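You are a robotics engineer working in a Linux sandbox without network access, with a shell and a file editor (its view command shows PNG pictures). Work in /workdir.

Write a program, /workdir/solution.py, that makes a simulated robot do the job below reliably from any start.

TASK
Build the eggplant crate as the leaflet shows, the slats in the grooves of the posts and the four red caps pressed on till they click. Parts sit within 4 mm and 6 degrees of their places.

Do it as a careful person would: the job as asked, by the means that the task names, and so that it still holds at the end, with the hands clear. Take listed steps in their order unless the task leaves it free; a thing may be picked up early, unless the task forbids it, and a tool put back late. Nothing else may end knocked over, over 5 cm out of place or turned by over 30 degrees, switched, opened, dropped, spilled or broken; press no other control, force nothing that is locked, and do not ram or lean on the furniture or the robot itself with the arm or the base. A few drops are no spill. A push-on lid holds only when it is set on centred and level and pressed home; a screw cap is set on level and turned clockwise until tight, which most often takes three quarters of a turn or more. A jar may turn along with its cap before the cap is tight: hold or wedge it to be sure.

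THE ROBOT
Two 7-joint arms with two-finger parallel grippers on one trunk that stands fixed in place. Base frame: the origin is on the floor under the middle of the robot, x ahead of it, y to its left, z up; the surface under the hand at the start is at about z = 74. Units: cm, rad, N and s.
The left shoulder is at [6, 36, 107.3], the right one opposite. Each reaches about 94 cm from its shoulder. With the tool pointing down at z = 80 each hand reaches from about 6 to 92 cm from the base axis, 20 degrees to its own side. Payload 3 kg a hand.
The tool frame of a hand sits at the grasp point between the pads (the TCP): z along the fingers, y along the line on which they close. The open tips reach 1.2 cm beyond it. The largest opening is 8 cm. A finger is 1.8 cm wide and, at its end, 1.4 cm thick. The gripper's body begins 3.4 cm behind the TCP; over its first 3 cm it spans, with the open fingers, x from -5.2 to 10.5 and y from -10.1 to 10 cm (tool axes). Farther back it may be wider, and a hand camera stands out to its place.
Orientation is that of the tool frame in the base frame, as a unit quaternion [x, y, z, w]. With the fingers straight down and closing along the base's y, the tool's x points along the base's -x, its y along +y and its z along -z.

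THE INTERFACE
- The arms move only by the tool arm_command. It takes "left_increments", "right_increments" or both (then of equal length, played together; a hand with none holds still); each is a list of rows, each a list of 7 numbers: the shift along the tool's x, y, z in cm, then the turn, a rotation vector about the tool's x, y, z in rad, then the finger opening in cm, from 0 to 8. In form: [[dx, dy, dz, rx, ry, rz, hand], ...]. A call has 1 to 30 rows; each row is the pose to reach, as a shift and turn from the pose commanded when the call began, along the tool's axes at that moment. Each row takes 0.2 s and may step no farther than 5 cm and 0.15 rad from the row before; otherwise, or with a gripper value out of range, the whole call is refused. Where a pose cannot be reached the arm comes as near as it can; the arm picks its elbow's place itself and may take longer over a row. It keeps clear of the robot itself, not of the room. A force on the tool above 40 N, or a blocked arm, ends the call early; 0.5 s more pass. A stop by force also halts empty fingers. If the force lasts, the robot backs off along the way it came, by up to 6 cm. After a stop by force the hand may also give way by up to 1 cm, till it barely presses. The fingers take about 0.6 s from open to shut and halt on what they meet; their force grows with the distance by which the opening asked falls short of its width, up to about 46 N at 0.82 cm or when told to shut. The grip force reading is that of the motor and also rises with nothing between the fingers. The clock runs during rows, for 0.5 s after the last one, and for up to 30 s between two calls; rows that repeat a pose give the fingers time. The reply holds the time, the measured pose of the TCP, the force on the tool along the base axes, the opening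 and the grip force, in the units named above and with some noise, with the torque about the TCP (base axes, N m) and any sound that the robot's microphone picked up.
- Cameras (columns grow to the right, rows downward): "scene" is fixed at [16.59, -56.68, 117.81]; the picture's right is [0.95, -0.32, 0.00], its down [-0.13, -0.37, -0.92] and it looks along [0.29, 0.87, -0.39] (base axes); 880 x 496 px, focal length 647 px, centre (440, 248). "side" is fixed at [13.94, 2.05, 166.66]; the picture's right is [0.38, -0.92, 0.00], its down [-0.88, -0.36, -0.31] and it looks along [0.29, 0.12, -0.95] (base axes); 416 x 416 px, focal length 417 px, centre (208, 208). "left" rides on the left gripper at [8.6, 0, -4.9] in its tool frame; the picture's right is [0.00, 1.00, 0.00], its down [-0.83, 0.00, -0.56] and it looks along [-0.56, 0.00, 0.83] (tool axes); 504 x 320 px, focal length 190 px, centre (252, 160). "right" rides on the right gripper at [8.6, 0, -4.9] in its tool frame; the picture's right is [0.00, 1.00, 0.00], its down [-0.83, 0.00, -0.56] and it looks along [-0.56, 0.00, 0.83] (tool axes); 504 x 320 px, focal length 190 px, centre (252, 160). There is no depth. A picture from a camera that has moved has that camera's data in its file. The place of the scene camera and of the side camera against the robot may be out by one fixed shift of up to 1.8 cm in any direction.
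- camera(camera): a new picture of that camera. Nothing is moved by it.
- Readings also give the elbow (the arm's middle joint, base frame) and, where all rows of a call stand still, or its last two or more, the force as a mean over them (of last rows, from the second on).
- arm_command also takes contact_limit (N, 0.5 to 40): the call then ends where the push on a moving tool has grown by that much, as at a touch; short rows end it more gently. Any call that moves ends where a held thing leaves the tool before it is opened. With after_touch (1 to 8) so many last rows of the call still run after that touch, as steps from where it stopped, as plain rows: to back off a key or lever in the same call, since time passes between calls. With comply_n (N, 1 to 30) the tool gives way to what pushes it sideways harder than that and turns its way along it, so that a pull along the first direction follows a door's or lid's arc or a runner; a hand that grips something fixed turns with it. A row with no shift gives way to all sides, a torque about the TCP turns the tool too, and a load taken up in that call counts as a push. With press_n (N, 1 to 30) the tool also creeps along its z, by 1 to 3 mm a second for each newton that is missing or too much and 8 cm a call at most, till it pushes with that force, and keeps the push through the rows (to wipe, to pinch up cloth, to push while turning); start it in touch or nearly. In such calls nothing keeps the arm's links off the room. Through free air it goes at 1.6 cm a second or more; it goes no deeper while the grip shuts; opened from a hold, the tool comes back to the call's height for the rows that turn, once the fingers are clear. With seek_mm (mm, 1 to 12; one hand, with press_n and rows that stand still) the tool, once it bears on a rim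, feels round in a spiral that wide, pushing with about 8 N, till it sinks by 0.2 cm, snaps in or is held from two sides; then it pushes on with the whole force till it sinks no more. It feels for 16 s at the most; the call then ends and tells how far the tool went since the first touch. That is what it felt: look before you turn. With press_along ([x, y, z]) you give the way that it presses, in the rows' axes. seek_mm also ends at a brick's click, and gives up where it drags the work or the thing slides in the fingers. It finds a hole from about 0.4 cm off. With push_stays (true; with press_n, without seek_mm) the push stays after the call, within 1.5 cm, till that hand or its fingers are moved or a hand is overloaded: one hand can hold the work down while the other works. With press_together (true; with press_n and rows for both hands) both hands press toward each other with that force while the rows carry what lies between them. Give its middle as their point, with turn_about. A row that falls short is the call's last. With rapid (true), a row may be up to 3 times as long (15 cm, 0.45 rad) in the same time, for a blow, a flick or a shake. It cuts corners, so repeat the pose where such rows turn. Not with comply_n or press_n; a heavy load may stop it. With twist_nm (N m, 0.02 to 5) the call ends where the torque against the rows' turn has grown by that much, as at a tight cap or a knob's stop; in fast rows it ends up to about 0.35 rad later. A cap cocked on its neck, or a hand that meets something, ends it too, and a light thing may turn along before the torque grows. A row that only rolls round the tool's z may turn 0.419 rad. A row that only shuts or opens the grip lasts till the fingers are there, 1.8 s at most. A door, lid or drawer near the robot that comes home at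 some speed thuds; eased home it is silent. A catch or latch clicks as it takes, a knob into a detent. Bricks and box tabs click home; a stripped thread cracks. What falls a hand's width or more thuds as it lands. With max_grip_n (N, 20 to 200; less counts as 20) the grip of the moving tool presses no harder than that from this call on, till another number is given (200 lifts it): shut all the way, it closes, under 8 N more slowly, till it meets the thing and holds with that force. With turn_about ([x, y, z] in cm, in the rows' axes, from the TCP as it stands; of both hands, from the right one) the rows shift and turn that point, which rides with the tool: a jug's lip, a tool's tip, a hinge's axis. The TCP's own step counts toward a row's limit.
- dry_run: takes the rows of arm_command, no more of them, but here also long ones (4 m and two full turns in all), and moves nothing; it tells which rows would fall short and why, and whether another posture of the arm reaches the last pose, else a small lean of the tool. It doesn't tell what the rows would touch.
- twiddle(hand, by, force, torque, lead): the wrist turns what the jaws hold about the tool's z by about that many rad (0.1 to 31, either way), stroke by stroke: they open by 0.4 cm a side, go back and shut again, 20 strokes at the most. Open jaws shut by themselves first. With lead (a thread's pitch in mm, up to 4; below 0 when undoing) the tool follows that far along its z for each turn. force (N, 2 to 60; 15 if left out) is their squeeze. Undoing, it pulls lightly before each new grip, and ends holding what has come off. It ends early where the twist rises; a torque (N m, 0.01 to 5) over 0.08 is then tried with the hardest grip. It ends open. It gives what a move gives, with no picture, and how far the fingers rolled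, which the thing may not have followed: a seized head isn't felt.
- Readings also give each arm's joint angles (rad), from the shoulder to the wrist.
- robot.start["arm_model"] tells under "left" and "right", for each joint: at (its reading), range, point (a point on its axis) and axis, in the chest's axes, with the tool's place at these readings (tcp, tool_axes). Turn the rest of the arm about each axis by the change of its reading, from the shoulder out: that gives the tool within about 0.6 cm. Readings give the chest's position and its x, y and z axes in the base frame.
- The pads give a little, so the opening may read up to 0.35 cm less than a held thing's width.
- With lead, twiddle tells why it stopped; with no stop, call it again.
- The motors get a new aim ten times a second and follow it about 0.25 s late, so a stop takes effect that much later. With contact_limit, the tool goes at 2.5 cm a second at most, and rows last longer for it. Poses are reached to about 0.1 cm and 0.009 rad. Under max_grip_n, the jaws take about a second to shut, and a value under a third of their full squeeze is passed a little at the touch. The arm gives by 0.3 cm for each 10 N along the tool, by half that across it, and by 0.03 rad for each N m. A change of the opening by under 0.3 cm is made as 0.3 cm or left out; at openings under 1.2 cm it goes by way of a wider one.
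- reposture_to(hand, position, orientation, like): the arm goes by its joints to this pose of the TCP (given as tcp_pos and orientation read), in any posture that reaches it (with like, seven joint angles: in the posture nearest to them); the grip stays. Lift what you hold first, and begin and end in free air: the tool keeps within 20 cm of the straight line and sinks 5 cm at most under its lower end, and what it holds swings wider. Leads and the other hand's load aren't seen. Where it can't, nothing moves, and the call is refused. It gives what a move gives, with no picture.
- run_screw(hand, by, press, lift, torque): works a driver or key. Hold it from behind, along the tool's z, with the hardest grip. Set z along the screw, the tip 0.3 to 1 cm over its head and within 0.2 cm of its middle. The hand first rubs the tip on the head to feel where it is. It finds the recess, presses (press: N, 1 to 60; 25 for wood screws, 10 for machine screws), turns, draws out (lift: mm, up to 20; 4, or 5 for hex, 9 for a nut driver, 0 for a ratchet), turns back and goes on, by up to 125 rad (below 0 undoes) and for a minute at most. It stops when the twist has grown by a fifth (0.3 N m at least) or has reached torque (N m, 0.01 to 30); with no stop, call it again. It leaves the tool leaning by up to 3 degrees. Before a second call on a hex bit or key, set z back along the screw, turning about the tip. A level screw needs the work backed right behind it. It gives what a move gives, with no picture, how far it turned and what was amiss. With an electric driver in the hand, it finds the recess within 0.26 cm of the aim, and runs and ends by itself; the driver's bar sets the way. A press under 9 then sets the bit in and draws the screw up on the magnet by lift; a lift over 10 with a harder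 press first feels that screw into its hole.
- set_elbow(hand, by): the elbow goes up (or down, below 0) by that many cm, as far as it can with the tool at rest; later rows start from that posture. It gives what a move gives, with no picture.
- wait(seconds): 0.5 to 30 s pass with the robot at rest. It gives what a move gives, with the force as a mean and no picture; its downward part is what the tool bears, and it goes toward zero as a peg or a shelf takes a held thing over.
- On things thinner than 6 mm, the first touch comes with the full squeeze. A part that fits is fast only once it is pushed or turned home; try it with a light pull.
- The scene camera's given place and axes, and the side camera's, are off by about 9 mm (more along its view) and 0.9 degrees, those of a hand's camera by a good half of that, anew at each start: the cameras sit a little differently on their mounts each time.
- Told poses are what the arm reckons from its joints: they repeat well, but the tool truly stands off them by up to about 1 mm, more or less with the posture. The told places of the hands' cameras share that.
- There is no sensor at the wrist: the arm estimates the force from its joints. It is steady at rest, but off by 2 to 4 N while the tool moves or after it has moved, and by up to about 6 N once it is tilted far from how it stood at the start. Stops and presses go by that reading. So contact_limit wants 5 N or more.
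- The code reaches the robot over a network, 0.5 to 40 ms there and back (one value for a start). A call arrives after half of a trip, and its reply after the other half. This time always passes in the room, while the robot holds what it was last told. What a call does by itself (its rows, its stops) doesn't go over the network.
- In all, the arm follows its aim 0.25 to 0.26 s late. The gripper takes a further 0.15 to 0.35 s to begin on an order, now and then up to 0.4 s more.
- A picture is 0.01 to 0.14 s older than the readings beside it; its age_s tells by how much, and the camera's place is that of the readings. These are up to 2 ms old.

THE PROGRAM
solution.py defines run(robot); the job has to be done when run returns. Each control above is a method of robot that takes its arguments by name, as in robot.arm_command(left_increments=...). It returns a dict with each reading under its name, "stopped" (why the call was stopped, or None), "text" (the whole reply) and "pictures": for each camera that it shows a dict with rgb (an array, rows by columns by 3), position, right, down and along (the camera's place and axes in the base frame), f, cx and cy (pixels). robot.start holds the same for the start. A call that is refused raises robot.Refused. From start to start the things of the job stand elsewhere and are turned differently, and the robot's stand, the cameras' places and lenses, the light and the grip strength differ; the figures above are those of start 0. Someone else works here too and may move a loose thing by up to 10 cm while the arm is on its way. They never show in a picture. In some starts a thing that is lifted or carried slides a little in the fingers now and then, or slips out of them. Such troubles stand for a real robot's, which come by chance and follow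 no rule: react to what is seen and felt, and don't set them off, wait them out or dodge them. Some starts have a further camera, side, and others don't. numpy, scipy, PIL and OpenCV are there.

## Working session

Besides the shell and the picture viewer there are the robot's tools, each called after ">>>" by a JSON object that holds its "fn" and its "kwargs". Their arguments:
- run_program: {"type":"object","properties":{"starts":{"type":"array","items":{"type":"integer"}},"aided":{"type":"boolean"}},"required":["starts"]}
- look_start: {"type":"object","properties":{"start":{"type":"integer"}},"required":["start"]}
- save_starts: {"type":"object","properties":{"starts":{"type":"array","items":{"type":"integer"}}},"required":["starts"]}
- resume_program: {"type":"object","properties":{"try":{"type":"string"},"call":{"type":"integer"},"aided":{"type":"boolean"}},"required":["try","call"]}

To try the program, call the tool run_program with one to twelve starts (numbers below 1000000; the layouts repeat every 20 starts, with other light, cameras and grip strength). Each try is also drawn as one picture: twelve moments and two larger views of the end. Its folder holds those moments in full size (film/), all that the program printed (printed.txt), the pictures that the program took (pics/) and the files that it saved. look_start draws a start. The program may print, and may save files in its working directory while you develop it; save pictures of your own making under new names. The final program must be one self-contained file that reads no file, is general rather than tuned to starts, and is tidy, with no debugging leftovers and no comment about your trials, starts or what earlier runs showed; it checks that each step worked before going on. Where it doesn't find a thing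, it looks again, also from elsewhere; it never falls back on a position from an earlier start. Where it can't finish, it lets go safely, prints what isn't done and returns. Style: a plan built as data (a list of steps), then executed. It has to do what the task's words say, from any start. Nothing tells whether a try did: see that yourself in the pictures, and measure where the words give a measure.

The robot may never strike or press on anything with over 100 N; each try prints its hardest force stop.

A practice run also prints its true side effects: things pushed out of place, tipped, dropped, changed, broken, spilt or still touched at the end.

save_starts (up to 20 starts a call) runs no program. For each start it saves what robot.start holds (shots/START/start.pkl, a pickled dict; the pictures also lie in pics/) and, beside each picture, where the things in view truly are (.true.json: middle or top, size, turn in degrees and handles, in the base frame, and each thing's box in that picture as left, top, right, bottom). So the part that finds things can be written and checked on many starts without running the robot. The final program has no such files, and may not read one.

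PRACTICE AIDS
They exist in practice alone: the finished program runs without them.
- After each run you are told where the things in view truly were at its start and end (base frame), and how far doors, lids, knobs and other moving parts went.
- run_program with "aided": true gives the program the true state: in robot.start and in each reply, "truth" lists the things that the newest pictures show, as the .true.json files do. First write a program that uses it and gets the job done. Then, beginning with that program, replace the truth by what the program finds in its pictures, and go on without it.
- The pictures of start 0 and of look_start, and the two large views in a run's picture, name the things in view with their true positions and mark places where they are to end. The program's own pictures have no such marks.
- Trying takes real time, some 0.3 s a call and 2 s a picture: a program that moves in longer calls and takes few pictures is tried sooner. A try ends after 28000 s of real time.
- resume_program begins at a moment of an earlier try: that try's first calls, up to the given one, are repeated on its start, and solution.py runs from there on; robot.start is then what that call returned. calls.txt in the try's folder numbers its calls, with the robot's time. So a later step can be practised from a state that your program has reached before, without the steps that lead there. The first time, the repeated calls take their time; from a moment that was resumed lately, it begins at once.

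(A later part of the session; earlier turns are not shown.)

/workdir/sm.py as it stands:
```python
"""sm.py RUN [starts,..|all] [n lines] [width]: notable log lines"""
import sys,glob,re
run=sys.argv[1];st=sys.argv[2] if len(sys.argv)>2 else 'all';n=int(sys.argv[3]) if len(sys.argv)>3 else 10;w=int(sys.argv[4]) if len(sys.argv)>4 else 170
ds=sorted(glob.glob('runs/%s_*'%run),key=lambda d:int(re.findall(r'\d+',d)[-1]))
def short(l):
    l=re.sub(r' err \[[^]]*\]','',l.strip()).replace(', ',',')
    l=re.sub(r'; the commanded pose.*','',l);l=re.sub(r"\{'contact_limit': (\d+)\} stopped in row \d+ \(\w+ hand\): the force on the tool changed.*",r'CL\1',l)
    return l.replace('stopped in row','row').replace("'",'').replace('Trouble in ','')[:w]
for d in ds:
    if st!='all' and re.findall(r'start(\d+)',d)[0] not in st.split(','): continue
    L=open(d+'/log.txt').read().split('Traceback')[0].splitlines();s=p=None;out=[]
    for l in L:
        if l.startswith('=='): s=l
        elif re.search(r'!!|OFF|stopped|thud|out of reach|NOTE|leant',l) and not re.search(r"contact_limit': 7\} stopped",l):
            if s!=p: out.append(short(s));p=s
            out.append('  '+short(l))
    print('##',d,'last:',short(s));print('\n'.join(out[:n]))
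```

```bash
cd /workdir && sed -n 401,802p parts/g_job.py
```

```text
                seats.append(seat)
        return seats

    def ways_round(self, start, goal):
        """Two short ways (lists of x, y) from pose to pose that lead round the crate's front rather than over or behind it."""
        floor, ways = self.fixtures['floor'].pose, []
        behind = 0, 4 * np.sign(apply(inv(floor), self.fixtures['leaflet'].middle)[1])
        corners = [apply(floor, (a * 15, b * 12, 0)) for a, b in CORNERS]
        for stops in itertools.chain(*(itertools.permutations(corners, count) for count in range(3))):
            ends = apply(inv(floor), [start[:3, 3], *stops, goal[:3, 3]])[:, :2]
            legs = [np.linspace(a, b, 30)[:, None] - behind for a, b in zip(ends, ends[1:])]
            over = [(abs(leg) < np.add(CORNER, [(-1, 3), (2, 6)])).all(2).sum(1).mean() for leg in legs]
            ways.append((np.linalg.norm(np.diff(ends, axis=0), axis=1) @ (1 + 2 * np.array(over)), [stop[:2] for stop in stops]))
        return [stops for _, stops in sorted(ways, key=lambda way: way[0])[:2]]

    # ---- taking and setting parts

    def grasp(self, thing, grip):
        """Looks at the thing from just over it and shuts the fingers on it. Gives its pose in the tool frame."""
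        arm = self.left
        self.right.retrace()
        self.misses.append(thing.pose @ grip.approach)
        arm.travel(raised(thing.pose @ grip.approach, 5), self.relief(), grip.opening, onward=5)
        views, before = [arm.look()], thing.pose
        if thing.kind in RACKS:
            self.track(views, thing)
        elif thing in self.base:
            self.track(views, self.base[thing])
            self.refine(views, thing)
        elif self.astray(thing):
            self.best_of(views, [thing], [before], STILL)
        else:
            self.best_of(views, [thing], [before], ON_TABLE, (4, 4, 3, 2), 12)
        if support(views, [thing], self.things())[0] < 0.48:
            thing.pose = before
            raise Trouble(f'the {thing.kind} is not where it was')
        goal = arm.true_to(thing.pose @ grip.approach)
        above, lowest = raised(goal, 3), raised(goal, -0.5 * grip.shallow)
        if not arm.move(line(arm.aim, above, 1.0) + [above] + line(above, lowest, 0.5), contact_limit=8):
            if not grip.shallow or arm.pose[2, 3] > goal[2, 3] + 0.15:
                raise Trouble(f'the fingers met something beside the {thing.kind}')
            arm.go(raised(arm.aim, 0.06))
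        error = untwist(inv(arm.pose) @ thing.pose @ grip.approach)
        arm.grip(0)
        if arm.width < 0.45 or (grip.firm and abs(arm.width - grip.width) > 0.35):
            arm.grip(grip.opening)
            raise Trouble(f'the fingers missed the {thing.kind}')
        self.misses.pop()
        return twist(error * (1, 0, 1, 0, 1, 0)) @ inv(grip.tool)

    def take(self, part, grip):
        """Lifts a part, and sets it down again if it is jammed so that the crate or a rack comes along."""
        arm, spot = self.left, apply(part.pose @ grip.tool, [(0, 0, 0)]) * (1, 1, 0) + (0, 0, TABLE + 0.3)
        under = [rack for rack in self.homes if self.astray(part) and depth_in([rack], spot)[0] > 0]
        under += [self.fixtures['floor']] * int(self.in_crate(part))
        arm.hold = self.grasp(part, grip)
        arm.load, self.firm = part, grip.firm
        self.note_loose(part)
        if self.right.load:
            self.right.load = None
            self.right.grip(2.6)
            self.right.go(VICE @ shift(z=-12), 2.0)
            self.right.trail = [PARKED]
            self.right.retrace()
        start = arm.aim
        arm.go(raised(start, 2.5), 0.6)
        if not all(self.stands_flat(fixture) for fixture in under):
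            arm.go(start, 0.3, contact_limit=8)
            self.misses.append(start)
            self.let_go()
            raise Trouble(f'the {part.kind} is jammed')

    def let_go(self):
        arm = self.left
        arm.load = None
        arm.grip(min(round(arm.width, 1) + 1.2, 8))
        arm.go(raised(arm.aim, 6), 1.5)

    def line_up(self, seat, twirl):
        """Brings the load over its seat and measures both, once more if it has turned in the fingers. Gives the tool's goal."""
        arm, base = self.left, self.fixtures[seat.base or 'floor']
        for _ in range(3):
            hold = arm.hold
            over = raised(self.seat_pose(seat) @ twirl @ inv(hold), seat.entry + HOVER)
            ways = self.ways_round(arm.aim, over) if seat.kind != 'post' else ()
            arm.travel(over, self.relief(), ways=ways, onward=seat.entry + HOVER - seat.may_fall)
            self.watch()
            own = arm.look()
            if seat.base:
                self.track([own], base)
            side = self.side_view(base) if seat.base else self.right.look()
            if seat.posts:
                fit([own, side], [Group([self.seated[name]], IN_SOCKET) for name in seat.posts], self.things(), (2, 2))
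            self.measure_load(own, side, self.firm)
            if apart(hold, arm.hold)[1] < 6:
                return self.seat_pose(seat) @ twirl @ inv(arm.hold)
            self.right.retrace()
        raise Trouble(f'the {seat.kind} does not stay put in the fingers')

    def lower_into(self, seat, twirl):
        """Lowers the load into its seat. False if it stuck on the way, and has been lifted off again."""
        arm, put = self.left, self.line_up(seat, twirl)
        relief, opening = self.relief(), round(arm.width + 1.2, 1)
        height = seat.release(relief, put, opening)[1]
        if seat in SEATS and relief.rise(apply(raised(put, height), hand_skin(opening)), 0.125) > 0.15:
            raise Trouble(f'the hand has no room to set the {seat.kind} in')
        way = max(seat.ways_in(self.seat_pose(seat), put), key=lambda way: (arm.ease(way[0]), arm.gap_to_other(way[:1], 0)))
        way = [raised(T, max(put[2, 3] + height - T[2, 3], 0)) for T in way]
        arm.go(arm.true_to(way[0]), 0.5)
        *way, goal = (arm.true_to(T) for T in [*way, raised(put, height)])
        poses = line(arm.aim, way[0]) + [T for a, b in zip(way, way[1:]) for T in line(a, b, 0.15)] + line(way[-1], goal, 0.5)
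        arm.move(poses, contact_limit=9)

        def stuck():
            return seat.base and arm.pose[2, 3] - goal[2, 3] > (0.55 if seat.kind == 'cap' else 0.4)

        if stuck() and seat.kind in ('post', 'cap'):
            arm.move([arm.aim], press_n=12, seek_mm=3, press_along=arm.downward)
        if not stuck():
            return True
        arm.go(raised(way[0], 4), 0.5)
        self.measure_load(arm.look(), self.side_view(self.fixtures[seat.base]), self.firm)
        self.right.retrace()
        return False

    def press_home(self):
        """Presses the held cap down, harder by steps, till it clicks."""
        arm = self.left
        if not arm.heard:
            arm.move([arm.aim] * 10, press_n=30, press_along=arm.downward)
        if not arm.heard:
            arm.go(raised(arm.aim, -0.6), 0.04, contact_limit=6)
        if not arm.heard:
            arm.go(raised(arm.aim, -0.6), 0.2)
        return bool(arm.heard)

    def set_in(self, seat, twirl):
        """Puts the load in the seat, and checks that it stays there. A post that was set in from the side is looked at from above."""
        arm, part = self.left, self.left.load
        if not any(self.lower_into(seat, twirl) for _ in range(3)):
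            raise Trouble(f'the {seat.kind} does not go in')
        if seat.kind == 'cap' and seat.base and not self.press_home():
            raise Trouble('the cap did not click')
        self.let_go()
        part.pose = self.seat_pose(seat) @ twirl
        if not seat.base or (part.kind == 'post' and lean_of(arm.pose) < 155):
            self.take_stock()
            return
        views = [arm.look()]
        self.track(views, self.fixtures[seat.base])
        views.append(self.side_view(self.fixtures[seat.base]))
        if self.best_of(views, [part], [self.seat_pose(seat) @ twirl], FREE) < 0.6 or (seat in SEATS and not self.sits_in(part, seat)):
            raise Trouble(f'the {seat.kind} does not sit right')
        self.note_seated(views, part, seat)

    def hand_over(self, seat, twirl):
        """Gives the load to the right hand, which turns it on edge."""
        left, right, part = self.left, self.right, self.left.load
        right.retrace()
        left.travel(seat.pose @ twirl @ inv(left.hold), self.relief(), ways=self.ways_round(left.aim, seat.pose))
        right.go(seat.tool @ shift(z=-12))
        self.measure_load(left.look(), right.look(), self.firm)
        left.go(left.true_to(seat.pose @ twirl @ inv(left.hold)), 1.0)
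        right.go(seat.tool @ shift(z=-4), 2.0, opening=2.6)
        if not right.go(right.true_to(seat.tool), 0.5, contact_limit=8):
            raise Trouble(f'the right hand met the {part.kind}')
        right.grip(0)
        if abs(right.width - 0.7) > 0.3:
            right.grip(2.6)
            raise Trouble(f'the right hand missed the {part.kind}')
        right.load, right.hold = part, inv(seat.tool) @ seat.pose @ twirl
        self.let_go()
        right.go(VICE)

    def bring(self, choice):
        """Carries out a choice. False if there is none."""
        if not choice.part:
            return False
        if not self.left.load:
            self.take(choice.part, choice.grip)
        try:
            (self.hand_over if isinstance(choice.seat, Vice) else self.set_in)(choice.seat, choice.twirl)
        finally:
            if self.left.load:
                self.misses.append(self.seat_pose(choice.seat) @ choice.twirl @ choice.grip.tool)
        return True

    # ---- making room

    def slide(self, thing, goals):
        """Slides a rack over the table, or the divider along its slot, to the first of the goals for which the hand has room."""
        arm = self.left
        here, there = self.relief(*[thing][thing.kind in RACKS:]), self.relief(*self.with_contents(thing))

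        def cost(grip, pose, relief):
            return tightness(relief, apply(pose @ grip.tool, hand_skin(grip.opening))) + strain(arm, pose @ grip.tool, 10)

        grips = [(grip.cost + cost(grip, thing.pose, here), grip) for grip in GRIPS[thing.kind]]
        grips = [(first, grip) for first, grip in grips if first < np.inf]
        for goal in goals if grips else ():
            total, grip = min(((first + cost(grip, goal, there), grip) for first, grip in grips), key=lambda option: option[0])
            if total < np.inf:
                step = inv(thing.pose) @ goal
                hold = self.grasp(thing, grip)
                arm.go(arm.true_to(thing.pose @ step @ inv(hold)), 0.4, contact_limit=15)
                Group(self.with_contents(thing), RIGID).move_to(arm.pose @ hold)
                self.let_go()
                self.track([arm.look()], self.base.get(thing, thing))
                return True
        return False

    def shift_divider(self, parts, seat, limit):
        """Slides the divider half out of its slot, for it stands in the hand's way to the short slats."""
        rack = self.fixtures['short rack']
        for divider in [part for part in self.with_contents(rack) if part.kind == 'divider' and seat.kind == 'short slat']:
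            start, relief, options = divider.pose, self.relief(rack, divider), []
            for x in (-4.6, 4.6):
                divider.pose = start @ shift(*(inv(start) @ rack.pose @ (x, 0, 0, 1))[:1])
                if relief.rise(apply(divider.pose, divider.shape.points), 0.5) < 0:
                    costs = [self.choose([part], [seat]).cost for part in parts]
                    options += [(np.minimum(costs, 20).sum(), divider.pose)] * int(min(costs) < limit - 1)
            divider.pose = start
            return self.slide(divider, [goal for _, goal in sorted(options, key=lambda option: option[0])])
        return False

    def rack_goals(self, rack, *without):
        """The poses to which a rack can slide, the nearest first."""
        relief, foot, options = self.relief(*self.with_contents(rack), *without), rack.shape.points + 0.2 * UP, []
        for x, y, yaw in itertools.product(range(-6, 7, 2), range(-7, 8), (0, -10, 10, -20, 20)):
            way = [shift(k * x, k * y) @ rack.pose @ turn('z', k * yaw) for k in (0.5, 1)]
            if all(relief.rise(points, 0.5) < 0 < relief.wall_gap(points) - 0.5 and self.on_table(points) for points in (apply(T, foot) for T in way)):
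                options.append((np.hypot(x, y) + 0.12 * abs(yaw), way[-1]))
        return [goal for _, goal in sorted(options, key=lambda option: option[0])]

    def pull_away(self, part):
        """Slides a slat rack away from a part that lies near it."""
        outline = cKDTree(apply(part.pose, part.shape.points)[:, :2])
        for rack in self.homes:
            def gap(pose):
                return min(outline.query(apply(pose, rack.shape.points)[:, :2])[0].min(), 7)
            goals = [goal for goal in self.rack_goals(rack, part) if gap(goal) > gap(rack.pose) + 2] if gap(rack.pose) < 5 else []
            if self.slide(rack, sorted(goals, key=lambda goal: -gap(goal))):
                self.take_stock()
                return True
        return False

    def shift_rack(self, rack, kind):
        """Slides the rack a little, to where the hand has room to take the parts of this kind."""
        arm, things = self.left, self.with_contents(rack)
        relief = self.relief(*things)

        def within_reach(goal):
            def roomy(tool):
                return tightness(relief, apply(tool, hand_skin(1.9))) == 0 and arm.ease(tool) > 0.2
            places = [goal @ inv(rack.pose) @ part.pose for part in things if part.kind == kind]
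            return sum(any(roomy(place @ grip.tool) for grip in GRIPS[kind] if grip.cost < 0.6) for place in places)

        goals, now = self.rack_goals(rack), within_reach(rack.pose)
        counts = sorted({sum(part.kind == kind for part in things), now + 1}, reverse=True)
        return self.slide(rack, (goal for count in counts if count > now for goal in goals if within_reach(goal) >= count))

    def drag(self, part, margin):
        """Drags a part under the fingertips, this far clear of other things, to where there is room to take it."""
        arm, relief, alone, flat = self.left, self.relief(part), Relief([part], self.wall), lying(part)
        points, hand, yaw = apply(part.pose, part.shape.points), hand_skin(1.2), heading(part)
        takes = [(flat.pose @ grip.approach, grip.opening) for grip in loose_grips(flat, Relief([flat], self.wall)) if grip.firm][:40:3]

        @lru_cache(maxsize=None)
        def clear(x, y):
            there = points + (x, y, 0)
            return self.on_table(there) and relief.rise(there, margin if np.hypot(x, y) > 3 else 0) < 0.25

        @lru_cache(maxsize=None)
        def roomy(x, y):
            return relief.rise(apply(shift(x, y) @ flat.pose, flat.shape.points), 0.5) < 0.1 and any(
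                arm.ease(shift(x, y) @ take) > 0.6 and tightness(relief, apply(shift(x, y) @ take, hand_skin(opening + 1))) == 0
                for take, opening in takes)

        for touch in touches(part, alone) if shortest_way(yaw, clear, roomy) else ():
            def passable(x, y):
                return clear(x, y) and strain(arm, shift(x, y) @ touch, 6) + tightness(relief, apply(shift(x, y) @ touch, hand)) < np.inf
            free = strain(arm, touch, 7, 14) + tightness(relief, apply(touch, hand)) < np.inf
            way = free and shortest_way(yaw, passable, roomy)
            if way:
                arm.travel(raised(touch, 3), self.relief(), 1.2, onward=3)
                if not arm.go(raised(touch, -1.5), 0.4, contact_limit=7):
                    arm.move([T @ arm.aim for T in way], press_n=10, press_along=arm.downward)
                    part.pose = shift(*(arm.pose - touch)[:2, 3]) @ part.pose
                self.take_stock()
                return True
        return False

    def unbuild(self, stray):
        """Takes one of the parts of the crate that bar the hand's way to a stray part back to its rack."""
        def within_reach(without):
            return any(strain(self.left, stray.pose @ grip.approach, 7, 14) < np.inf for grip in loose_grips(stray, self.relief(*without)))

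        capped = [('post', *name[1:]) for name in self.seated if name[0] == 'cap']
        slatted = [post for seat in SEATS if seat.name in self.seated for post in seat.posts]
        removable = [self.seated[seat.name] for seat in SEATS if seat.name in self.seated and not set(seat.posts) & set(capped)
                     and not (seat.name in slatted and capped)]
        if within_reach([]) or not within_reach(removable):
            return False
        for part in list(removable):
            others = [other for other in removable if other is not part]
            removable = others if within_reach(others) else removable
        held = [seat for seat in SEATS if self.seated.get(seat.name) in removable][-1]
        upon = [seat for seat in SEATS if seat.name in self.seated and (held.name in seat.posts or held.posts and seat.posts == held.posts)]
        part = self.seated[([held] + upon)[-1].name]
        return self.bring(self.choose([part], [seat for seat in self.spare_seats(part) if seat.base]))

    # ---- the steps

    def fetch(self, parts, seat):
        """Takes one of some awkwardly placed parts to the seat, back to its rack, or a step nearer to that."""
        return any(self.bring(self.choose([part], [seat] * (part.kind == seat.kind) + self.spare_seats(part), any_grip=True))
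                   for part in parts)

    def free(self, part):
        """Does one thing toward making room to take a stray part."""
        return self.drag(part, 0.5) or self.unbuild(part) or self.pull_away(part) or self.drag(part, 0)

    def advance(self, seat):
        """Does one thing toward filling the seat: first of all it sees to the stray parts. False if nothing can be done."""
        strays = [part for part in self.parts if self.astray(part) and (part.kind != 'cap' or seat.kind == 'cap' or self.in_crate(part))]
        strays.sort(key=lambda part: (part.kind == 'post' and lean_of(part.pose) < 10, -part.middle[2]))
        if any(self.fetch([part], seat) or self.free(part) for part in strays):
            if len(strays) > 1 and not self.right.load:
                self.take_stock()
            return True
        if any(self.in_crate(part) for part in strays):
            return False
        parts = [part for part in self.parts if part.kind == seat.kind and part not in self.seated.values() and not self.astray(part)]
        choice = self.choose(parts, [seat])
        if choice.cost > 7 and parts and seat.kind.endswith('slat'):
            if self.shift_divider(parts, seat, choice.cost) or self.shift_rack(self.base[parts[0]], seat.kind):
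                return True
        return self.bring(choice) or self.fetch(parts, seat) or any(self.free(part) for part in parts if part not in self.base)

    def fit_part(self, seat):
        """Fills the seat, and before it any earlier one that has been emptied again."""
        for _ in range(14):
            empty = [other for other in SEATS[:SEATS.index(seat) + 1] if other.name not in self.seated]
            if not empty:
                self.misses = []
                return
            if not self.advance(empty[0]):
                break
        raise Trouble(f'no {empty[0].kind} can be brought to its place')

    def restore_racks(self):
        for rack, home in self.homes.items():
            distance, angle = apart(rack.pose, home)
            if distance > 2.5 or angle > 15:
                goals = [(np.dot(apart(goal, home), (1, 0.2)), goal) for goal in self.rack_goals(rack)]
                self.slide(rack, [goal for off, goal in sorted(goals, key=lambda option: option[0]) if off < distance + 0.2 * angle - 1])

    def clear_hands(self):
        self.right.retrace()
        self.left.travel(tool_pose(42, 25, 106), self.relief(), 8)

    def recover(self):
        """After a mishap: puts down what the left hand still holds, and looks at everything again."""
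        arm, part = self.left, self.left.load
        if part:
            arm.go(raised(arm.aim, 3), 1.0)
            self.right.retrace()
            grip = Grip(inv(arm.hold), np.eye(4), arm.width, arm.width + 1.2, 0, self.firm)
            seats = [seat for seat in self.spare_seats(part) if not (self.firm and isinstance(seat, Vice))]
            if not self.bring(self.destination(part, grip, seats, self.relief())):
                raise Trouble(f'there is no place to put the {part.kind}')
        if self.surveyed:
            self.take_stock()

    def give_up(self):
        """Sets down what the hands hold where they are, and tells what isn't done."""
        for arm in (self.left, self.right):
            with suppress(Trouble):
                if arm.load:
                    arm.go(raised(arm.aim, TABLE - arm.aim[2, 3]), 0.5, contact_limit=7)
                    arm.load = None
                    arm.grip(min(arm.width + 1.2, 8))
                    arm.go(raised(arm.aim, 12), 1.5)
        with suppress(Trouble):
            self.clear_hands()
        print('Not done:', ', '.join(seat.kind for seat in SEATS if seat.name not in self.seated) or 'clearing the hands')


def run(robot):
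    job, mishaps, most_seated = Job(robot), 0, 0
    while mishaps < MAX_MISHAPS:
        try:
            if mishaps:
                job.recover()
            for name, *arguments in PLAN:
                getattr(job, name)(*arguments)
            return
        except (Trouble, robot.Refused) as trouble:
            print('Mishap:', trouble)
            mishaps = 1 if len(job.seated) > most_seated else mishaps + 1
            most_seated = max(most_seated, len(job.seated))
    job.give_up()
```

```bash
cd /workdir && python sm.py 026 83 70 200 2>&1 | sed -n 28,70p | cut -c1-230; echo; python sm.py 026 85,91,93 40 170 2>&1 | head -130 | cut -c1-200
```

```text
  truth #323 OFF corner post [44.1,14.0,80.1] d[-0.0,-0.1,-1.3] tilt 0
  NOTE stock: missing [] astray [(post,[44.1,14.1,81.5],180)]
== fit_part (post,-1,-1) #350 t 1054
  NOTE   choose 35.6 table w2.4   post (44.10 14.12 85.58|96.2 -0.2 179.9) at [44,14,81,-84,60,6] put [75,41,75,-30,-15,-26] open 3.7 14.0s
== take_stock #375 t 1144
  truth #380 OFF corner post [75.2,40.9,75.2] d[1.2,-0.6,0.0] tilt 90
  NOTE stock: missing [] astray [(post,[75.2,41.0,75.2],90)]
  NOTE   choose 7.0 rack w2.4   post (78.67 38.83 75.18|57.9 0.5 -89.9) at [76,40,76,-32,-21,-34] put [45,14,79,-23,20,46] open 3.7 5.7s
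  #437 l (45.25 13.64 80.38|-22.7 50.0 0.2) w 2.31 F [-1.3,-2.1,2.1] ey 16 CL9
  truth #440 OFF corner post [42.8,30.4,80.1] d[0.7,0.2,0.0] tilt 0; OFF corner post [43.2,25.0,80.1] d[0.4,0.2,0.0] tilt 0; LOAD d[-0.06,-0.09,-0.01] tilt 0/0.1
  #450 l (45.29 13.84 80.39|-24.7 49.7 0.5) w 2.31 F [-0.2,-3.0,1.9] ey 18 CL9
  truth #453 OFF corner post [43.7,30.9,80.1] d[0.9,0.4,0.0] tilt 0; OFF corner post [43.8,25.5,80.1] d[0.6,0.4,0.0] tilt 0; OFF corner post [44.0,20.1,80.1] d[0.3,0.4,0.0] tilt 0; LOAD d[-0.09,-0.09,-0
  #463 l (45.21 14.20 80.36|-28.5 49.3 0.3) w 2.31 F [-0.5,-1.3,0.2] ey 19 CL9
  truth #466 OFF corner post [45.4,30.9,80.1] d[1.7,-0.1,0.0] tilt 0; OFF corner post [45.0,25.5,80.1] d[1.2,-0.1,0.0] tilt 0; OFF corner post [44.7,20.1,80.1] d[0.7,-0.1,0.0] tilt 0; LOAD d[-0.0,-0.04,
  !! fit_part the post does not go in
== recover #468 t 1406
  #477 l (43.68 13.79 80.37|-123.2 49.0 0.3) w 2.31 F [0.4,-1.7,2.0] ey 21 CL9
  truth #480 OFF corner post [46.6,30.5,80.1] d[1.1,-0.5,0.0] tilt 0; OFF corner post [45.8,25.1,80.1] d[0.7,-0.5,0.0] tilt 0; LOAD d[-0.09,0.12,-0.05] tilt 1/0.5
  #490 l (43.68 13.44 80.35|-125.8 49.0 0.8) w 2.31 F [-0.5,-1.8,2.4] ey 21 CL9
  truth #493 OFF corner post [47.2,30.2,80.1] d[0.8,-0.4,0.0] tilt 0; LOAD d[-0.05,0.07,-0.06] tilt 1/0.2
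  #503 l (43.26 13.51 80.39|-130.1 48.5 0.9) w 2.31 F [-1.3,-1.5,1.9] ey 22 CL9
  !! recover the post does not go in
== recover #508 t 1602
  #515 l (44.11 13.30 80.37|-72.0 48.7 0.6) w 2.31 F [-0.8,-0.8,0.8] ey 20 CL9
  #525 l (43.99 13.44 80.34|-71.2 48.4 0.5) w 2.31 F [-0.7,-2.5,1.5] ey 20 CL9
  #548 l (44.48 13.71 80.36|-65.0 48.3 0.2) w 2.31 F [-0.3,-2.1,2.0] ey 20 CL9
  truth #551 OFF corner post [45.0,31.5,80.1] d[-0.7,0.6,-0.0] tilt 0; OFF corner post [44.6,26.1,80.1] d[-0.5,0.6,-0.0] tilt 0; OFF corner post [44.3,20.6,80.1] d[-0.2,0.5,0.0] tilt 0; LOAD d[-0.07,-0.
  !! recover the post does not go in

## runs/026_start85 last: == clear_hands #1483 t 3068
== fit_part (post,1,-1) #82 t 440
  NOTE drop post row 1 of 12
  !! fit_part the post slipped out of the fingers
== take_stock #91 t 456
  truth #95 OFF corner post [40.2,23.0,80.1] d[-1.8,3.2,-3.8] tilt 0
  NOTE stock: missing [] astray [(post,[40.3,22.9,81.6],180)]
== fit_part (post,1,-1) #187 t 824
  NOTE   choose 22.5 table w2.4   post (40.29 22.92 85.74|89.9 -0.4 -179.7) at [40,23,79,-90,60,0] put [37,-3,75,-120,-26,15] open 3.7 8.0s
  !! fit_part the post is not where it was
== take_stock #190 t 837
  NOTE stock: missing [] astray [(post,[40.3,23.0,81.7],180)]
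== fit_part (post,1,-1) #221 t 907
  NOTE   choose 26.6 table w2.4   post (40.29 22.95 85.82|90.0 -0.1 -179.7) at [40,23,86,-90,-60,0] put [38,3,75,90,-30,0] open 3.7 11.8s
  !! fit_part the post is not where it was
== take_stock #229 t 932
  NOTE stock: missing [] astray [(post,[40.2,22.9,81.7],180)]
== fit_part (post,1,-1) #260 t 997
  NOTE   choose 27.6 table w2.4   post (40.27 22.94 85.81|89.6 -0.1 -179.7) at [40,23,78,-98,59,-9] put [36,-3,75,-120,-26,15] open 3.7 3.2s
  !! fit_part the post is not where it was
== take_stock #263 t 1006
  NOTE stock: missing [] astray [(post,[40.2,22.9,81.8],180)]
== fit_part (post,1,-1) #294 t 1087
  NOTE   choose 27.9 table w2.4   post (40.25 22.96 85.88|89.6 0.2 -179.9) at [40,23,86,172,9,59] put [38,3,75,90,-30,0] open 3.7 11.3s
== take_stock #339 t 1202
  truth #344 OFF corner post [38.0,-1.8,75.2] d[0.0,-1.3,0.0] tilt 90
  NOTE stock: missing [] astray [(post,[38.1,-2.0,75.2],90)]
  NOTE   choose 4.8 (post,1,-1) w2.4   post (38.16 -6.05 75.23|0.2 -88.6 -89.3) at [38,3,76,91,-40,-1] put [48,10,84,-178,-2,50] open 3.7 5.1s
== take_stock #423 t 1363
  NOTE stock: missing [] astray []
== fit_part (post,1,1) #460 t 1419
  !! fit_part the post slipped out of the fingers
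== take_stock #466 t 1432
  truth #470 OFF corner post [40.1,28.5,80.1] d[-0.2,0.0,-2.7] tilt 0
  NOTE stock: missing [] astray [(post,[40.1,28.4,81.5],180)]
== fit_part (post,1,1) #497 t 1496
  NOTE   choose 22.8 table w2.4   post (40.13 28.42 85.64|3.8 0.1 179.8) at [40,28,81,-78,-59,-12] put [37,0,75,-30,15,26] open 3.7 3.6s
== take_stock #525 t 1560
  truth #530 OFF corner post [37.0,0.3,75.2] d[-1.0,0.8,0.0] tilt 90
  NOTE stock: missing [] astray [(post,[36.9,0.3,75.3],90)]
  NOTE   choose 6.0 rack w2.4   post (33.30 2.14 75.26|-117.3 -2.7 -89.8) at [36,1,76,153,14,27] put [40,12,79,151,-29,-52] open 3.7 2.9s
## runs/026_start91 last: == clear_hands #673 t 1936
== fit_part (post,1,1) #105 t 413
  NOTE drop post row 1 of 14
  !! fit_part the post slipped out of the fingers
== take_stock #137 t 460
  truth #141 OFF corner post [36.0,29.2,1.2] d[-27.6,-1.2,-78.7] tilt 90
  NOTE stock: missing [post] astray []
== fit_part (post,1,1) #212 t 785
  !! fit_part no post can be brought to its place
== take_stock #212 t 785
  NOTE stock: missing [post] astray []
== fit_part (post,1,1) #287 t 1035
  !! fit_part no post can be brought to its place
== take_stock #287 t 1035
  NOTE stock: missing [post] astray []
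== fit_part (post,1,1) #365 t 1279
  !! fit_part no post can be brought to its place
== take_stock #365 t 1279
  NOTE stock: missing [post] astray []
== fit_part (post,1,1) #441 t 1464
  !! fit_part no post can be brought to its place
== take_stock #441 t 1464
  NOTE stock: missing [post] astray []
== fit_part (post,1,1) #519 t 1631
  !! fit_part no post can be brought to its place
== take_stock #519 t 1631
  NOTE stock: missing [post] astray []
== fit_part (post,1,1) #597 t 1788
  !! fit_part no post can be brought to its place
== take_stock #597 t 1788
  NOTE stock: missing [post] astray []
== fit_part (post,1,1) #673 t 1936
  !! fit_part no post can be brought to its place
## runs/026_start93 last: == clear_hands #1266 t 3604
== fit_part (long slat,-1,0) #128 t 453
  !! fit_part the long slat slipped out of the fingers
== take_stock #135 t 467
  truth #139 OFF long slat [59.5,51.7,77.0] d[-0.0,-0.0,-2.5] tilt 0
  NOTE stock: missing [] astray []
== fit_part (long slat,-1,0) #166 t 570
  NOTE drop long slat row 4 of 21
  !! fit_part the long slat slipped out of the fingers
== take_stock #174 t 592
  truth #178 OFF long slat [67.1,47.0,77.4] d[7.7,-1.4,0.4] tilt 49
  NOTE stock: missing [] astray [(long slat,[67.0,47.1,77.5],130),(long slat,[59.4,48.7,77.0],168)]
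== fit_part (long slat,-1,0) #220 t 894
  NOTE   choose 10.6 right hand w0.7 rough  long slat (67.14 48.76 78.92|-0.7 3.0 129.8) at [70,47,77,3,0,0] put [47,7,99,-86,-3,10] open 3.9 25.0s
== hand_over right hand  #226 t 938
  !! hand_over the long slat slipped out of the fingers
  !! fit_part the long slat slipped out of the fingers
== take_stock #239 t 990
  #240 l (46.93 6.79 104.85|-86.8 -1.8 -60.3) w 1.87 F [2.1,1.44,-2.91] ey 33  heard: thud,thud
  truth #245 OFF long slat [76.0,-38.7,0.3] d[16.5,-80.3,-76.7] tilt 90
  NOTE stock: missing [long slat] astray [(long slat,[59.5,48.7,77.1],169)]
== fit_part (long slat,-1,0) #328 t 1266
  NOTE   choose 4.9 (long slat,-1,0) w0.7   long slat (59.45 49.13 79.23|-0.1 -0.1 168.6) at [59,49,79,-8,1,10] put [72,25,79,-92,11,0] open 2.9 10.6s
  truth #335 LOAD d[-0.15,0.04,0.03] tilt 0/179.0; OFF long slat [58.6,41.9,77.0] d[-0.8,0.3,-0.0] tilt 0
  !! fit_part the long slat is jammed
== take_stock #338 t 1298
  NOTE stock: missing [long slat] astray []
== fit_part (short slat,-1,0) #456 t 1617
  truth #468 LOAD d[0.32,-0.13,2.5] tilt 23/0.2; OFF short slat [55.2,3.9,77.0] d[0.1,0.5,-0.0] tilt 0; OFF short slat [55.4,0.5,77.0] d[0.1,0.5,-0.0] tilt 0; OFF short sla
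== fit_part (short slat,1,0) #493 t 1709
  NOTE drop short slat row 3 of 30
  !! fit_part the short slat slipped out of the fingers
== take_stock #502 t 1729
  truth #506 OFF short slat [55.3,10.3,75.4] d[-0.1,9.7,-1.6] tilt 90
  NOTE stock: missing [long slat] astray [(short slat,[55.3,10.3,75.5],90)]
== fit_part (short slat,1,0) #602 t 2010
  NOTE   choose 8.3 right hand w3.4 rough shallow short slat (54.51 12.39 75.46|20.2 10.2 89.7) at [54,10,76,12,0,0] put [47,8,99,-98,-10,0] open 4.7 2.0s
  #606 l (54.52 9.96 75.82|12.2 0.2 -0.1) w 4.64 F [-0.4,-0.6,-1.0] ey 31 CL8
== hand_over right hand  #609 t 2025
  truth #613 LOAD d[-0.27,-0.11,0.07] tilt 89/90.0; OFF corner cap [49.9,13.2,74.8] d[-0.4,1.0,0.0] tilt 0
  NOTE   choose 2.3 (short slat,1,0) w0.7   short slat (46.97 6.63 96.86|-89.9 0.1 0.0) at [47,9,99,-90,10,0] put [63,35,78,-1,0,10] open 2.0 1.0s
```

```bash
cd /workdir && grep -l leant runs/026_*/printed.txt runs/026_*/calls.txt 2>/dev/null | head; cat hooks.py | head -150; cat dev.py | head -120
```

```text
# ---- development hooks
import pickle, time, traceback, io, zlib
LOG=open('log.txt','w')
def say(*a):
    print(*a,file=LOG,flush=True)
def P(T): 
    import warnings
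    with warnings.catch_warnings():
        warnings.simplefilter('ignore');a=Rotation.from_matrix(T[:3,:3]).as_euler('ZYX',degrees=True)
    return '(%.2f %.2f %.2f|%.1f %.1f %.1f)'%(*T[:3,3],*a)
def D(T):
    d=untwist(T);return '[%.2f %.2f %.2f|%.1f %.1f %.1f]'%(*d[:3],*np.degrees(d[3:]))
class Recorder:
    def __init__(s,robot): s.robot=robot;s.start=robot.start;s.tape=[];s.Refused=getattr(robot,'Refused',Exception)
    def __getattr__(s,name):
        def call(**kw):
            drop=name=='arm_command' and ARMED[0] is not None and 'left_increments' in kw
            if drop:
                rows=kw['left_increments'];k=min(ARMED[0],len(rows)-3);ARMED[0]=None;rows=[list(x) for x in rows[:k+3]]
                for x in rows[k:]: x[6]=JOB[0].left.width+0.45
                kw=dict(kw,left_increments=rows)
            r=getattr(s.robot,name)(**kw)
            if drop: r=dict(r,text=r['text']+'\nINJECTED: the held thing left the tool',left_grip_width=r['left_grip_width'])
            s.tape.append((name,kw,r));return r
        return call
REC=[None];ARMED=[None];DROPS=dict(p={},most=0,salt=0);RNG=[None]
_follow=Arm.follow
def follow(self,poses,opening):
    if self.load and self.side=='left' and DROPS['most']>0 and len(poses)>10 and not JOB[0].__dict__.get('tidying') and RNG[0].random()<DROPS['p'].get(self.load.kind,0):
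        DROPS['most']-=1;ARMED[0]=1+int(RNG[0].exponential(3.5)) if RNG[0].random()<0.85 else int(RNG[0].random()*len(poses));say('NOTE drop',self.load.kind,'row',ARMED[0],'of',len(poses))
    return _follow(self,poses,opening)
Arm.follow=follow
_move=Arm.move
def move(self,poses,opening=None,**kw):
    ok=_move(self,poses,opening,**kw);r=self.reply;s=self.side
    extra=[l for l in r['text'].split('\n') if not l.startswith(('left_','right_','chest','clock','left joints','right joints','hardest','stops so','truth'))]
    say('  #%d %s'%(len(REC[0].tape),s[0]),P(frame(self.pose[:3,:3]@DOWN,self.pose[:3,3])),'err',np.round(self.pose[:3,3]-poses[-1][:3,3],2).tolist(),'w',self.width,'F',r.get(s+'_mean force',r[s+'_ft_force']),'ey %.0f'%r[s+'_elbow'][1],kw or '',' | '.join(extra)[:400])
    return ok
Arm.move=move
_swing=Arm.swing
def swing(self,tool,postures):
    j=self.joints
    try: _swing(self,tool,postures)
    finally: say('  #%d swing'%len(REC[0].tape),self.side,len(postures),j[:3].round(1).tolist(),'->',self.joints[:3].round(1).tolist(),'ey %.0f'%self.elbow[1],'NOTE leant'*('leant' in self.reply['text']))
Arm.swing=swing
_fit=fit
def fit(views,groups,scenery,reaches=(4,3,2,2),lens=None,far=0):
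    _fit(views,groups,scenery,reaches,lens,far)
    if QUIET[0]: return
    for g in groups:
        say('     fit #%d'%len(REC[0].tape),g.things[0].kind,len(g.things),'v%d'%len(views),P(g.things[0].pose),'d',D(inv(g.origin)@g.pivot),'sup %.2f %.0f'%support(views,g.things,scenery),'lens '+D(lens.error) if lens else '')
QUIET=[False]
_best=Job.best_of
def best_of(self,views,thing,poses,*a,**k):
    QUIET[0]=True;r=_best(self,views,thing,poses,*a,**k);QUIET[0]=False
    say('     best',thing[0].kind,P(thing[0].pose),'d',D(inv(poses[0])@thing[0].pose),'%.2f'%r);return r
Job.best_of=best_of
_choose=Job.choose
def choose(self,parts,seats,any_grip=False):
    t=time.time();r=_choose(self,parts,seats,any_grip);self.tidying=any_grip
    if r[1] is None: say('   NOTE choose: none' if any_grip else '   choose: none',[(p.kind,P(p.pose)) for p in parts if any_grip]);return r
    g=r[2];say('   NOTE'*any_grip+'   choose %.1f'%r[0],r.seat.name,'w%.1f'%g.width,'rough'*int(not g.firm),'shallow'*int(g.shallow),r[1].kind,P(r[1].pose),'at',np.round(coordinates(r[1].pose@g.approach),0).astype(int).tolist(),'put',np.round(coordinates(self.seat_pose(r.seat)@r.twirl@g.tool),0).astype(int).tolist(),'open',g.opening,'%.1fs'%(time.time()-t));return r
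Job.choose=choose
def wrap_step(name):
    f=getattr(Job,name)
    def g(self,*a,**k):
        if name=='survey' and self.surveyed or name=='fit_part' and a[0].name in self.seated: return
        say('==',name,*[getattr(x,'name',getattr(x,'kind','')) for x in a],'#%d'%len(REC[0].tape),'t %.0f'%(time.time()-T0));JOB[0]=self
        n=[i for i,s in enumerate(PLAN0) if s[0]==name and s==(name,*a)]
        if n and n[0] not in STEP: STEP.append(n[0]);dump_state(self,('/tmp/' if type(REC[0].robot).__name__=='Fake' else '')+'state_%02d_call%d.pkl'%(n[0],len(REC[0].tape)+CALL0))
        try:
            r=f(self,*a,**k)
            if name=='take_stock':
                dump_state(self,'stock_call%d.pkl'%(len(REC[0].tape)+CALL0));say('   NOTE stock: missing',self.missing(),'astray',[(p.kind,p.middle.round(1).tolist(),round(lean_of(p.pose))) for p in self.parts if self.astray(p)])
            return r
        except Trouble as e: say('!! Trouble in',name,e);raise
    setattr(Job,name,g)
STEP=[];CALL0=0;RESUME=None
class PK(pickle.Pickler):
    def persistent_id(s,o):
        if isinstance(o,type) and o.__name__ in ('Thing','Arm','Lens','Chain','Job','Seat','Group','Vice'): return ('c',o.__name__)
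        if isinstance(o,Shape): return ('s',[k for k in SHAPES if SHAPES[k] is o][0])
        if isinstance(o,Recorder): return ('r',0)
        if isinstance(o,View): return ('n',0)
class UP_(pickle.Unpickler):
    def persistent_load(s,p): return globals()[p[1]] if p[0]=='c' else SHAPES[p[1]] if p[0]=='s' else REC[0] if p[0]=='r' else None
def dump_state(job,name):
    with open(name,'wb') as f: PK(f).dump(job)
def load_state(name):
    with open(name,'rb') as f: return UP_(f).load()
NAMES={'floor':'crate floor','post':'corner post','cap':'corner cap'}
_look=Arm.look
def look(self):
    v=_look(self);r=REC[0].tape[-1][2];j=JOB[0];tr=r.get('truth') if isinstance(r,dict) else None
    if j:
        T=j.things();SNAPS[len(REC[0].tape)]=dict(side=self.side,lens=self.lens.error.copy(),width=self.width,hold=j.left.hold.copy(),load=T.index(j.left.load) if j.left.load else None,other=(self.other.pose,self.other.width),things=[(t.kind,t.pose.copy()) for t in T],wall=j.wall)
    if tr and j and any(t.kind=='cap' for t in j.parts):
        out=[]
        for t in (tr['things'] if isinstance(tr,dict) else tr):
            c=[x for x in j.things() if NAMES.get(x.kind,x.kind)==t['name']]
            if not c: continue
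            x=min(c,key=lambda x:np.linalg.norm(x.middle-t['centre']));d=np.array(t['centre'])-x.middle
            if x is j.left.load and self is j.left: out.append('LOAD d%s tilt %s/%.1f'%(np.round(d@v.tool[:3,:3],2).tolist(),t['tilt'],lean_of(x.pose)))
            elif np.linalg.norm(d)>0.45 and x not in (j.left.load,j.right.load) and all(np.linalg.norm(np.subtract(t['centre'],o))>0.5 for o in TOLD): TOLD.append(t['centre']);out.append('OFF %s %s d%s tilt %s'%(t['name'],t['centre'],d.round(1).tolist(),t['tilt']))
        if out: say('     truth #%d'%len(REC[0].tape),'; '.join(out))
    return v
Arm.look=look
SNAPS={};TOLD=[];PLAN0=list(PLAN);NEW={};JOB=[None];T0=time.time()
for n in {s[0] for s in PLAN}|{'take_stock','drag','unbuild','shift_rack','pull_away','shift_divider','slide','recover','hand_over'}: wrap_step(n)
_run=run
def run(robot):
    REC[0]=rec=Recorder(robot);RNG[0]=np.random.default_rng((int(np.sum(robot.start['pictures']['left']['rgb'][::7,::7])) if (robot.start.get('pictures') or {}).get('left') else 0)+DROPS['salt'])
    if RESUME:
        import base64
        job=UP_(io.BytesIO(zlib.decompress(base64.b64decode(RESUME[1])))).load()
        job.left.chain.wall=job.right.chain.wall=job.wall
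        job.homes=job.homes or {job.fixtures[k]:job.fixtures[k].pose for k in('long rack','short rack')}
        def init(self,robot):
            self.__dict__.update({**dict(edge=44,asides=itertools.cycle((0,-1,1)),surveyed=True,level=TABLE),**job.__dict__})
        Job.__init__=init
    try: _run(rec)
    except Exception as e:
        say(traceback.format_exc());print('FAILED',repr(e)[:200])
    finally:
        if type(robot).__name__!='Fake':
            def lean(r): return {**r,'pictures':{c:{k:v for k,v in p.items() if k!='rgb'} for c,p in r['pictures'].items()}} if isinstance(r,dict) and r.get('pictures') else r
            with open('tape.pkl','wb') as f: pickle.dump((lean(robot.start),[(n,k,lean(r)) for n,k,r in rec.tape]),f)
            with open('snaps.pkl','wb') as f: pickle.dump(SNAPS,f)
        print('time %.0f'%(time.time()-T0))
from core import *
import pickle,glob,time
def overlay(view, things, zoom=3, crop=None, scenery=None):
    im = cv2.resize(view.rgb, None, fx=zoom, fy=zoom, interpolation=cv2.INTER_CUBIC).clip(0, 255).astype(np.uint8)
    for t in things:
        e=Edges(view,t,scenery or things)
        for p, oo in zip(e.pixels, e.outline):
            u = ((p + 0.5) * zoom - 0.5) * 16
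            cv2.circle(im, (int(u[0]), int(u[1])), 10, (255, 0, 255) if oo else (0, 255, 255), -1, cv2.LINE_AA, 4)
    if crop is not None:
        x0,y0,x1,y1=[int(c*zoom) for c in crop]; im=im[max(y0,0):y1,max(x0,0):x1]
    return im
def save(im,name='v/a.png'): cv2.imwrite(name, np.clip(im,0,255).astype(np.uint8)[..., ::-1])
def tile(ims,cols):
    h=max(i.shape[0] for i in ims);w=max(i.shape[1] for i in ims)
    ims=[np.pad(i,((0,h-i.shape[0]),(0,w-i.shape[1]),(0,0))) for i in ims]
    ims+=[ims[0]*0]*(-len(ims)%cols)
    return np.vstack([np.hstack(ims[k:k+cols]) for k in range(0,len(ims),cols)])
def edge_report(views,things,scenery,minn=15,key=None):
    acc={}
    for v in views:
      for t in things:
        m=Edges(v,t,scenery).search(3)
        if len(m.index)<3: continue
        M=inv(v.pose)@t.pose;p=t.shape.points[m.index];q=apply(M,p);n=m.normals
        b=(v.focal/q[:,2:]*np.c_[n,-(n*q[:,:2]).sum(1)/q[:,2]])@M[:3,:3]
        for e in np.unique(t.shape.edge[m.index]):
            s=t.shape.edge[m.index]==e
            A=acc.setdefault((t.kind,e),[t.shape,[],[],[]]);A[1].append(b[s]);A[2].append(m.offset[s]);A[3].append(m.weight[s])
    for (kind,e),(sh,b,r,w) in acc.items():
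        b,r,w=np.vstack(b),np.concatenate(r),np.concatenate(w)
        if w.sum()<minn: continue
        x=np.zeros(3)
        for c in (2,1,0.6,0.6,0.6):
            ww=w/(1+((r-b@x)/c)**2)**2
            H=b.T@(b*ww[:,None]);x=np.linalg.solve(H+np.eye(3)*30,b.T@(ww*r))
        sd=np.sqrt(np.diag(np.linalg.inv(H+np.eye(3)*30)))
        P=sh.points[sh.edge==e];mid=P.mean(0);ax=np.argmax(abs(sh.tangents[sh.edge==e][0]))
        if key and not key(mid,ax,x): continue
        print(kind,' '.join('%s=%.2f%+.2f%s'%('xyz'[a],mid[a],x[a],'?' if sd[a]>0.03 else '') if a!=ax else '(%.1f)'%mid[a] for a in range(3)),'n',int(w.sum()))

import json
from PIL import Image
import os
class Run:
    def __init__(s,d):
        s.d=d=(glob.glob('runs/'+d)+glob.glob('runs/'+d+'*'))[0];s.start,s.tape=pickle.load(open(d+'/tape.pkl','rb'))
        s.snaps=pickle.load(open(d+'/snaps.pkl','rb')) if os.path.exists(d+'/snaps.pkl') else {}
        files=sorted((f for f in glob.glob(d+'/pics/*.png') if not os.path.basename(f).startswith('000_')),key=lambda f:int(os.path.basename(f).split('_')[0]))
        s.calls=[k+1 for k,t in enumerate(s.tape) if t[0]=='camera'];s.files=dict(zip(s.calls,files[-len(s.calls):]))
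    def view(s,k,lens=None):
        n=s.snaps.get(k,{});side=s.tape[k-1][1]['camera']
        p=dict(s.tape[k-1][2]['pictures'][side]);p['rgb']=np.array(Image.open(s.files[k]).convert('RGB'))
        if lens is None: lens=Lens();lens.error=n.get('lens',np.eye(4))
        v=View(p,lens,n.get('width',8),Thing('hand',n['other'][0],hand_shape(round(n['other'][1],1))) if 'other' in n else None);v.truth=s.tape[k-1][2].get('truth');v.things=[Thing(*t) for t in n.get('things',[])]
        v.load=v.things[n['load']] if n.get('load') is not None else None;v.hold=n.get('hold');v.k=k
        return v
def P(T):
    return '(%.2f %.2f %.2f|%.1f %.1f %.1f)'%(*T[:3,3],*Rotation.from_matrix(T[:3,:3]).as_euler('ZYX',degrees=True))
def D(T):
    d=untwist(T);return '[%.2f %.2f %.2f|%.1f %.1f %.1f]'%(*d[:3],*np.degrees(d[3:]))
class _Rob:
    def __init__(s,start): s.start=start
def state(run,step):
    import core
    f=glob.glob('runs/%s/state_%02d_*'%(run,step))[0]
    class U(pickle.Unpickler):
        def persistent_load(s,p): return getattr(core,p[1]) if p[0]=='c' else SHAPES[p[1]] if p[0]=='s' else None
    return U(open(f,'rb')).load()
def stock(run,call):
    import core
    f='runs/%s/stock_call%d.pkl'%(run,call)
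    class U(pickle.Unpickler):
        def persistent_load(s,p): return getattr(core,p[1]) if p[0]=='c' else SHAPES[p[1]] if p[0]=='s' else None
    j=U(open(f,'rb')).load();j.left.chain.wall=j.right.chain.wall=j.wall
    return j
def show(j,r):
    if not r.part: return 'NONE'
    return ' '.join(map(str,('%.1f'%r.cost,r.seat.name,r.seat.cost,'w%.1f'%r.grip.width,'firm' if r.grip.firm else 'rough',np.round(coordinates(r.part.pose@r.grip.approach)).astype(int).tolist(),np.round(coordinates(j.seat_pose(r.seat)@r.twirl@r.grip.tool)).astype(int).tolist())))
```

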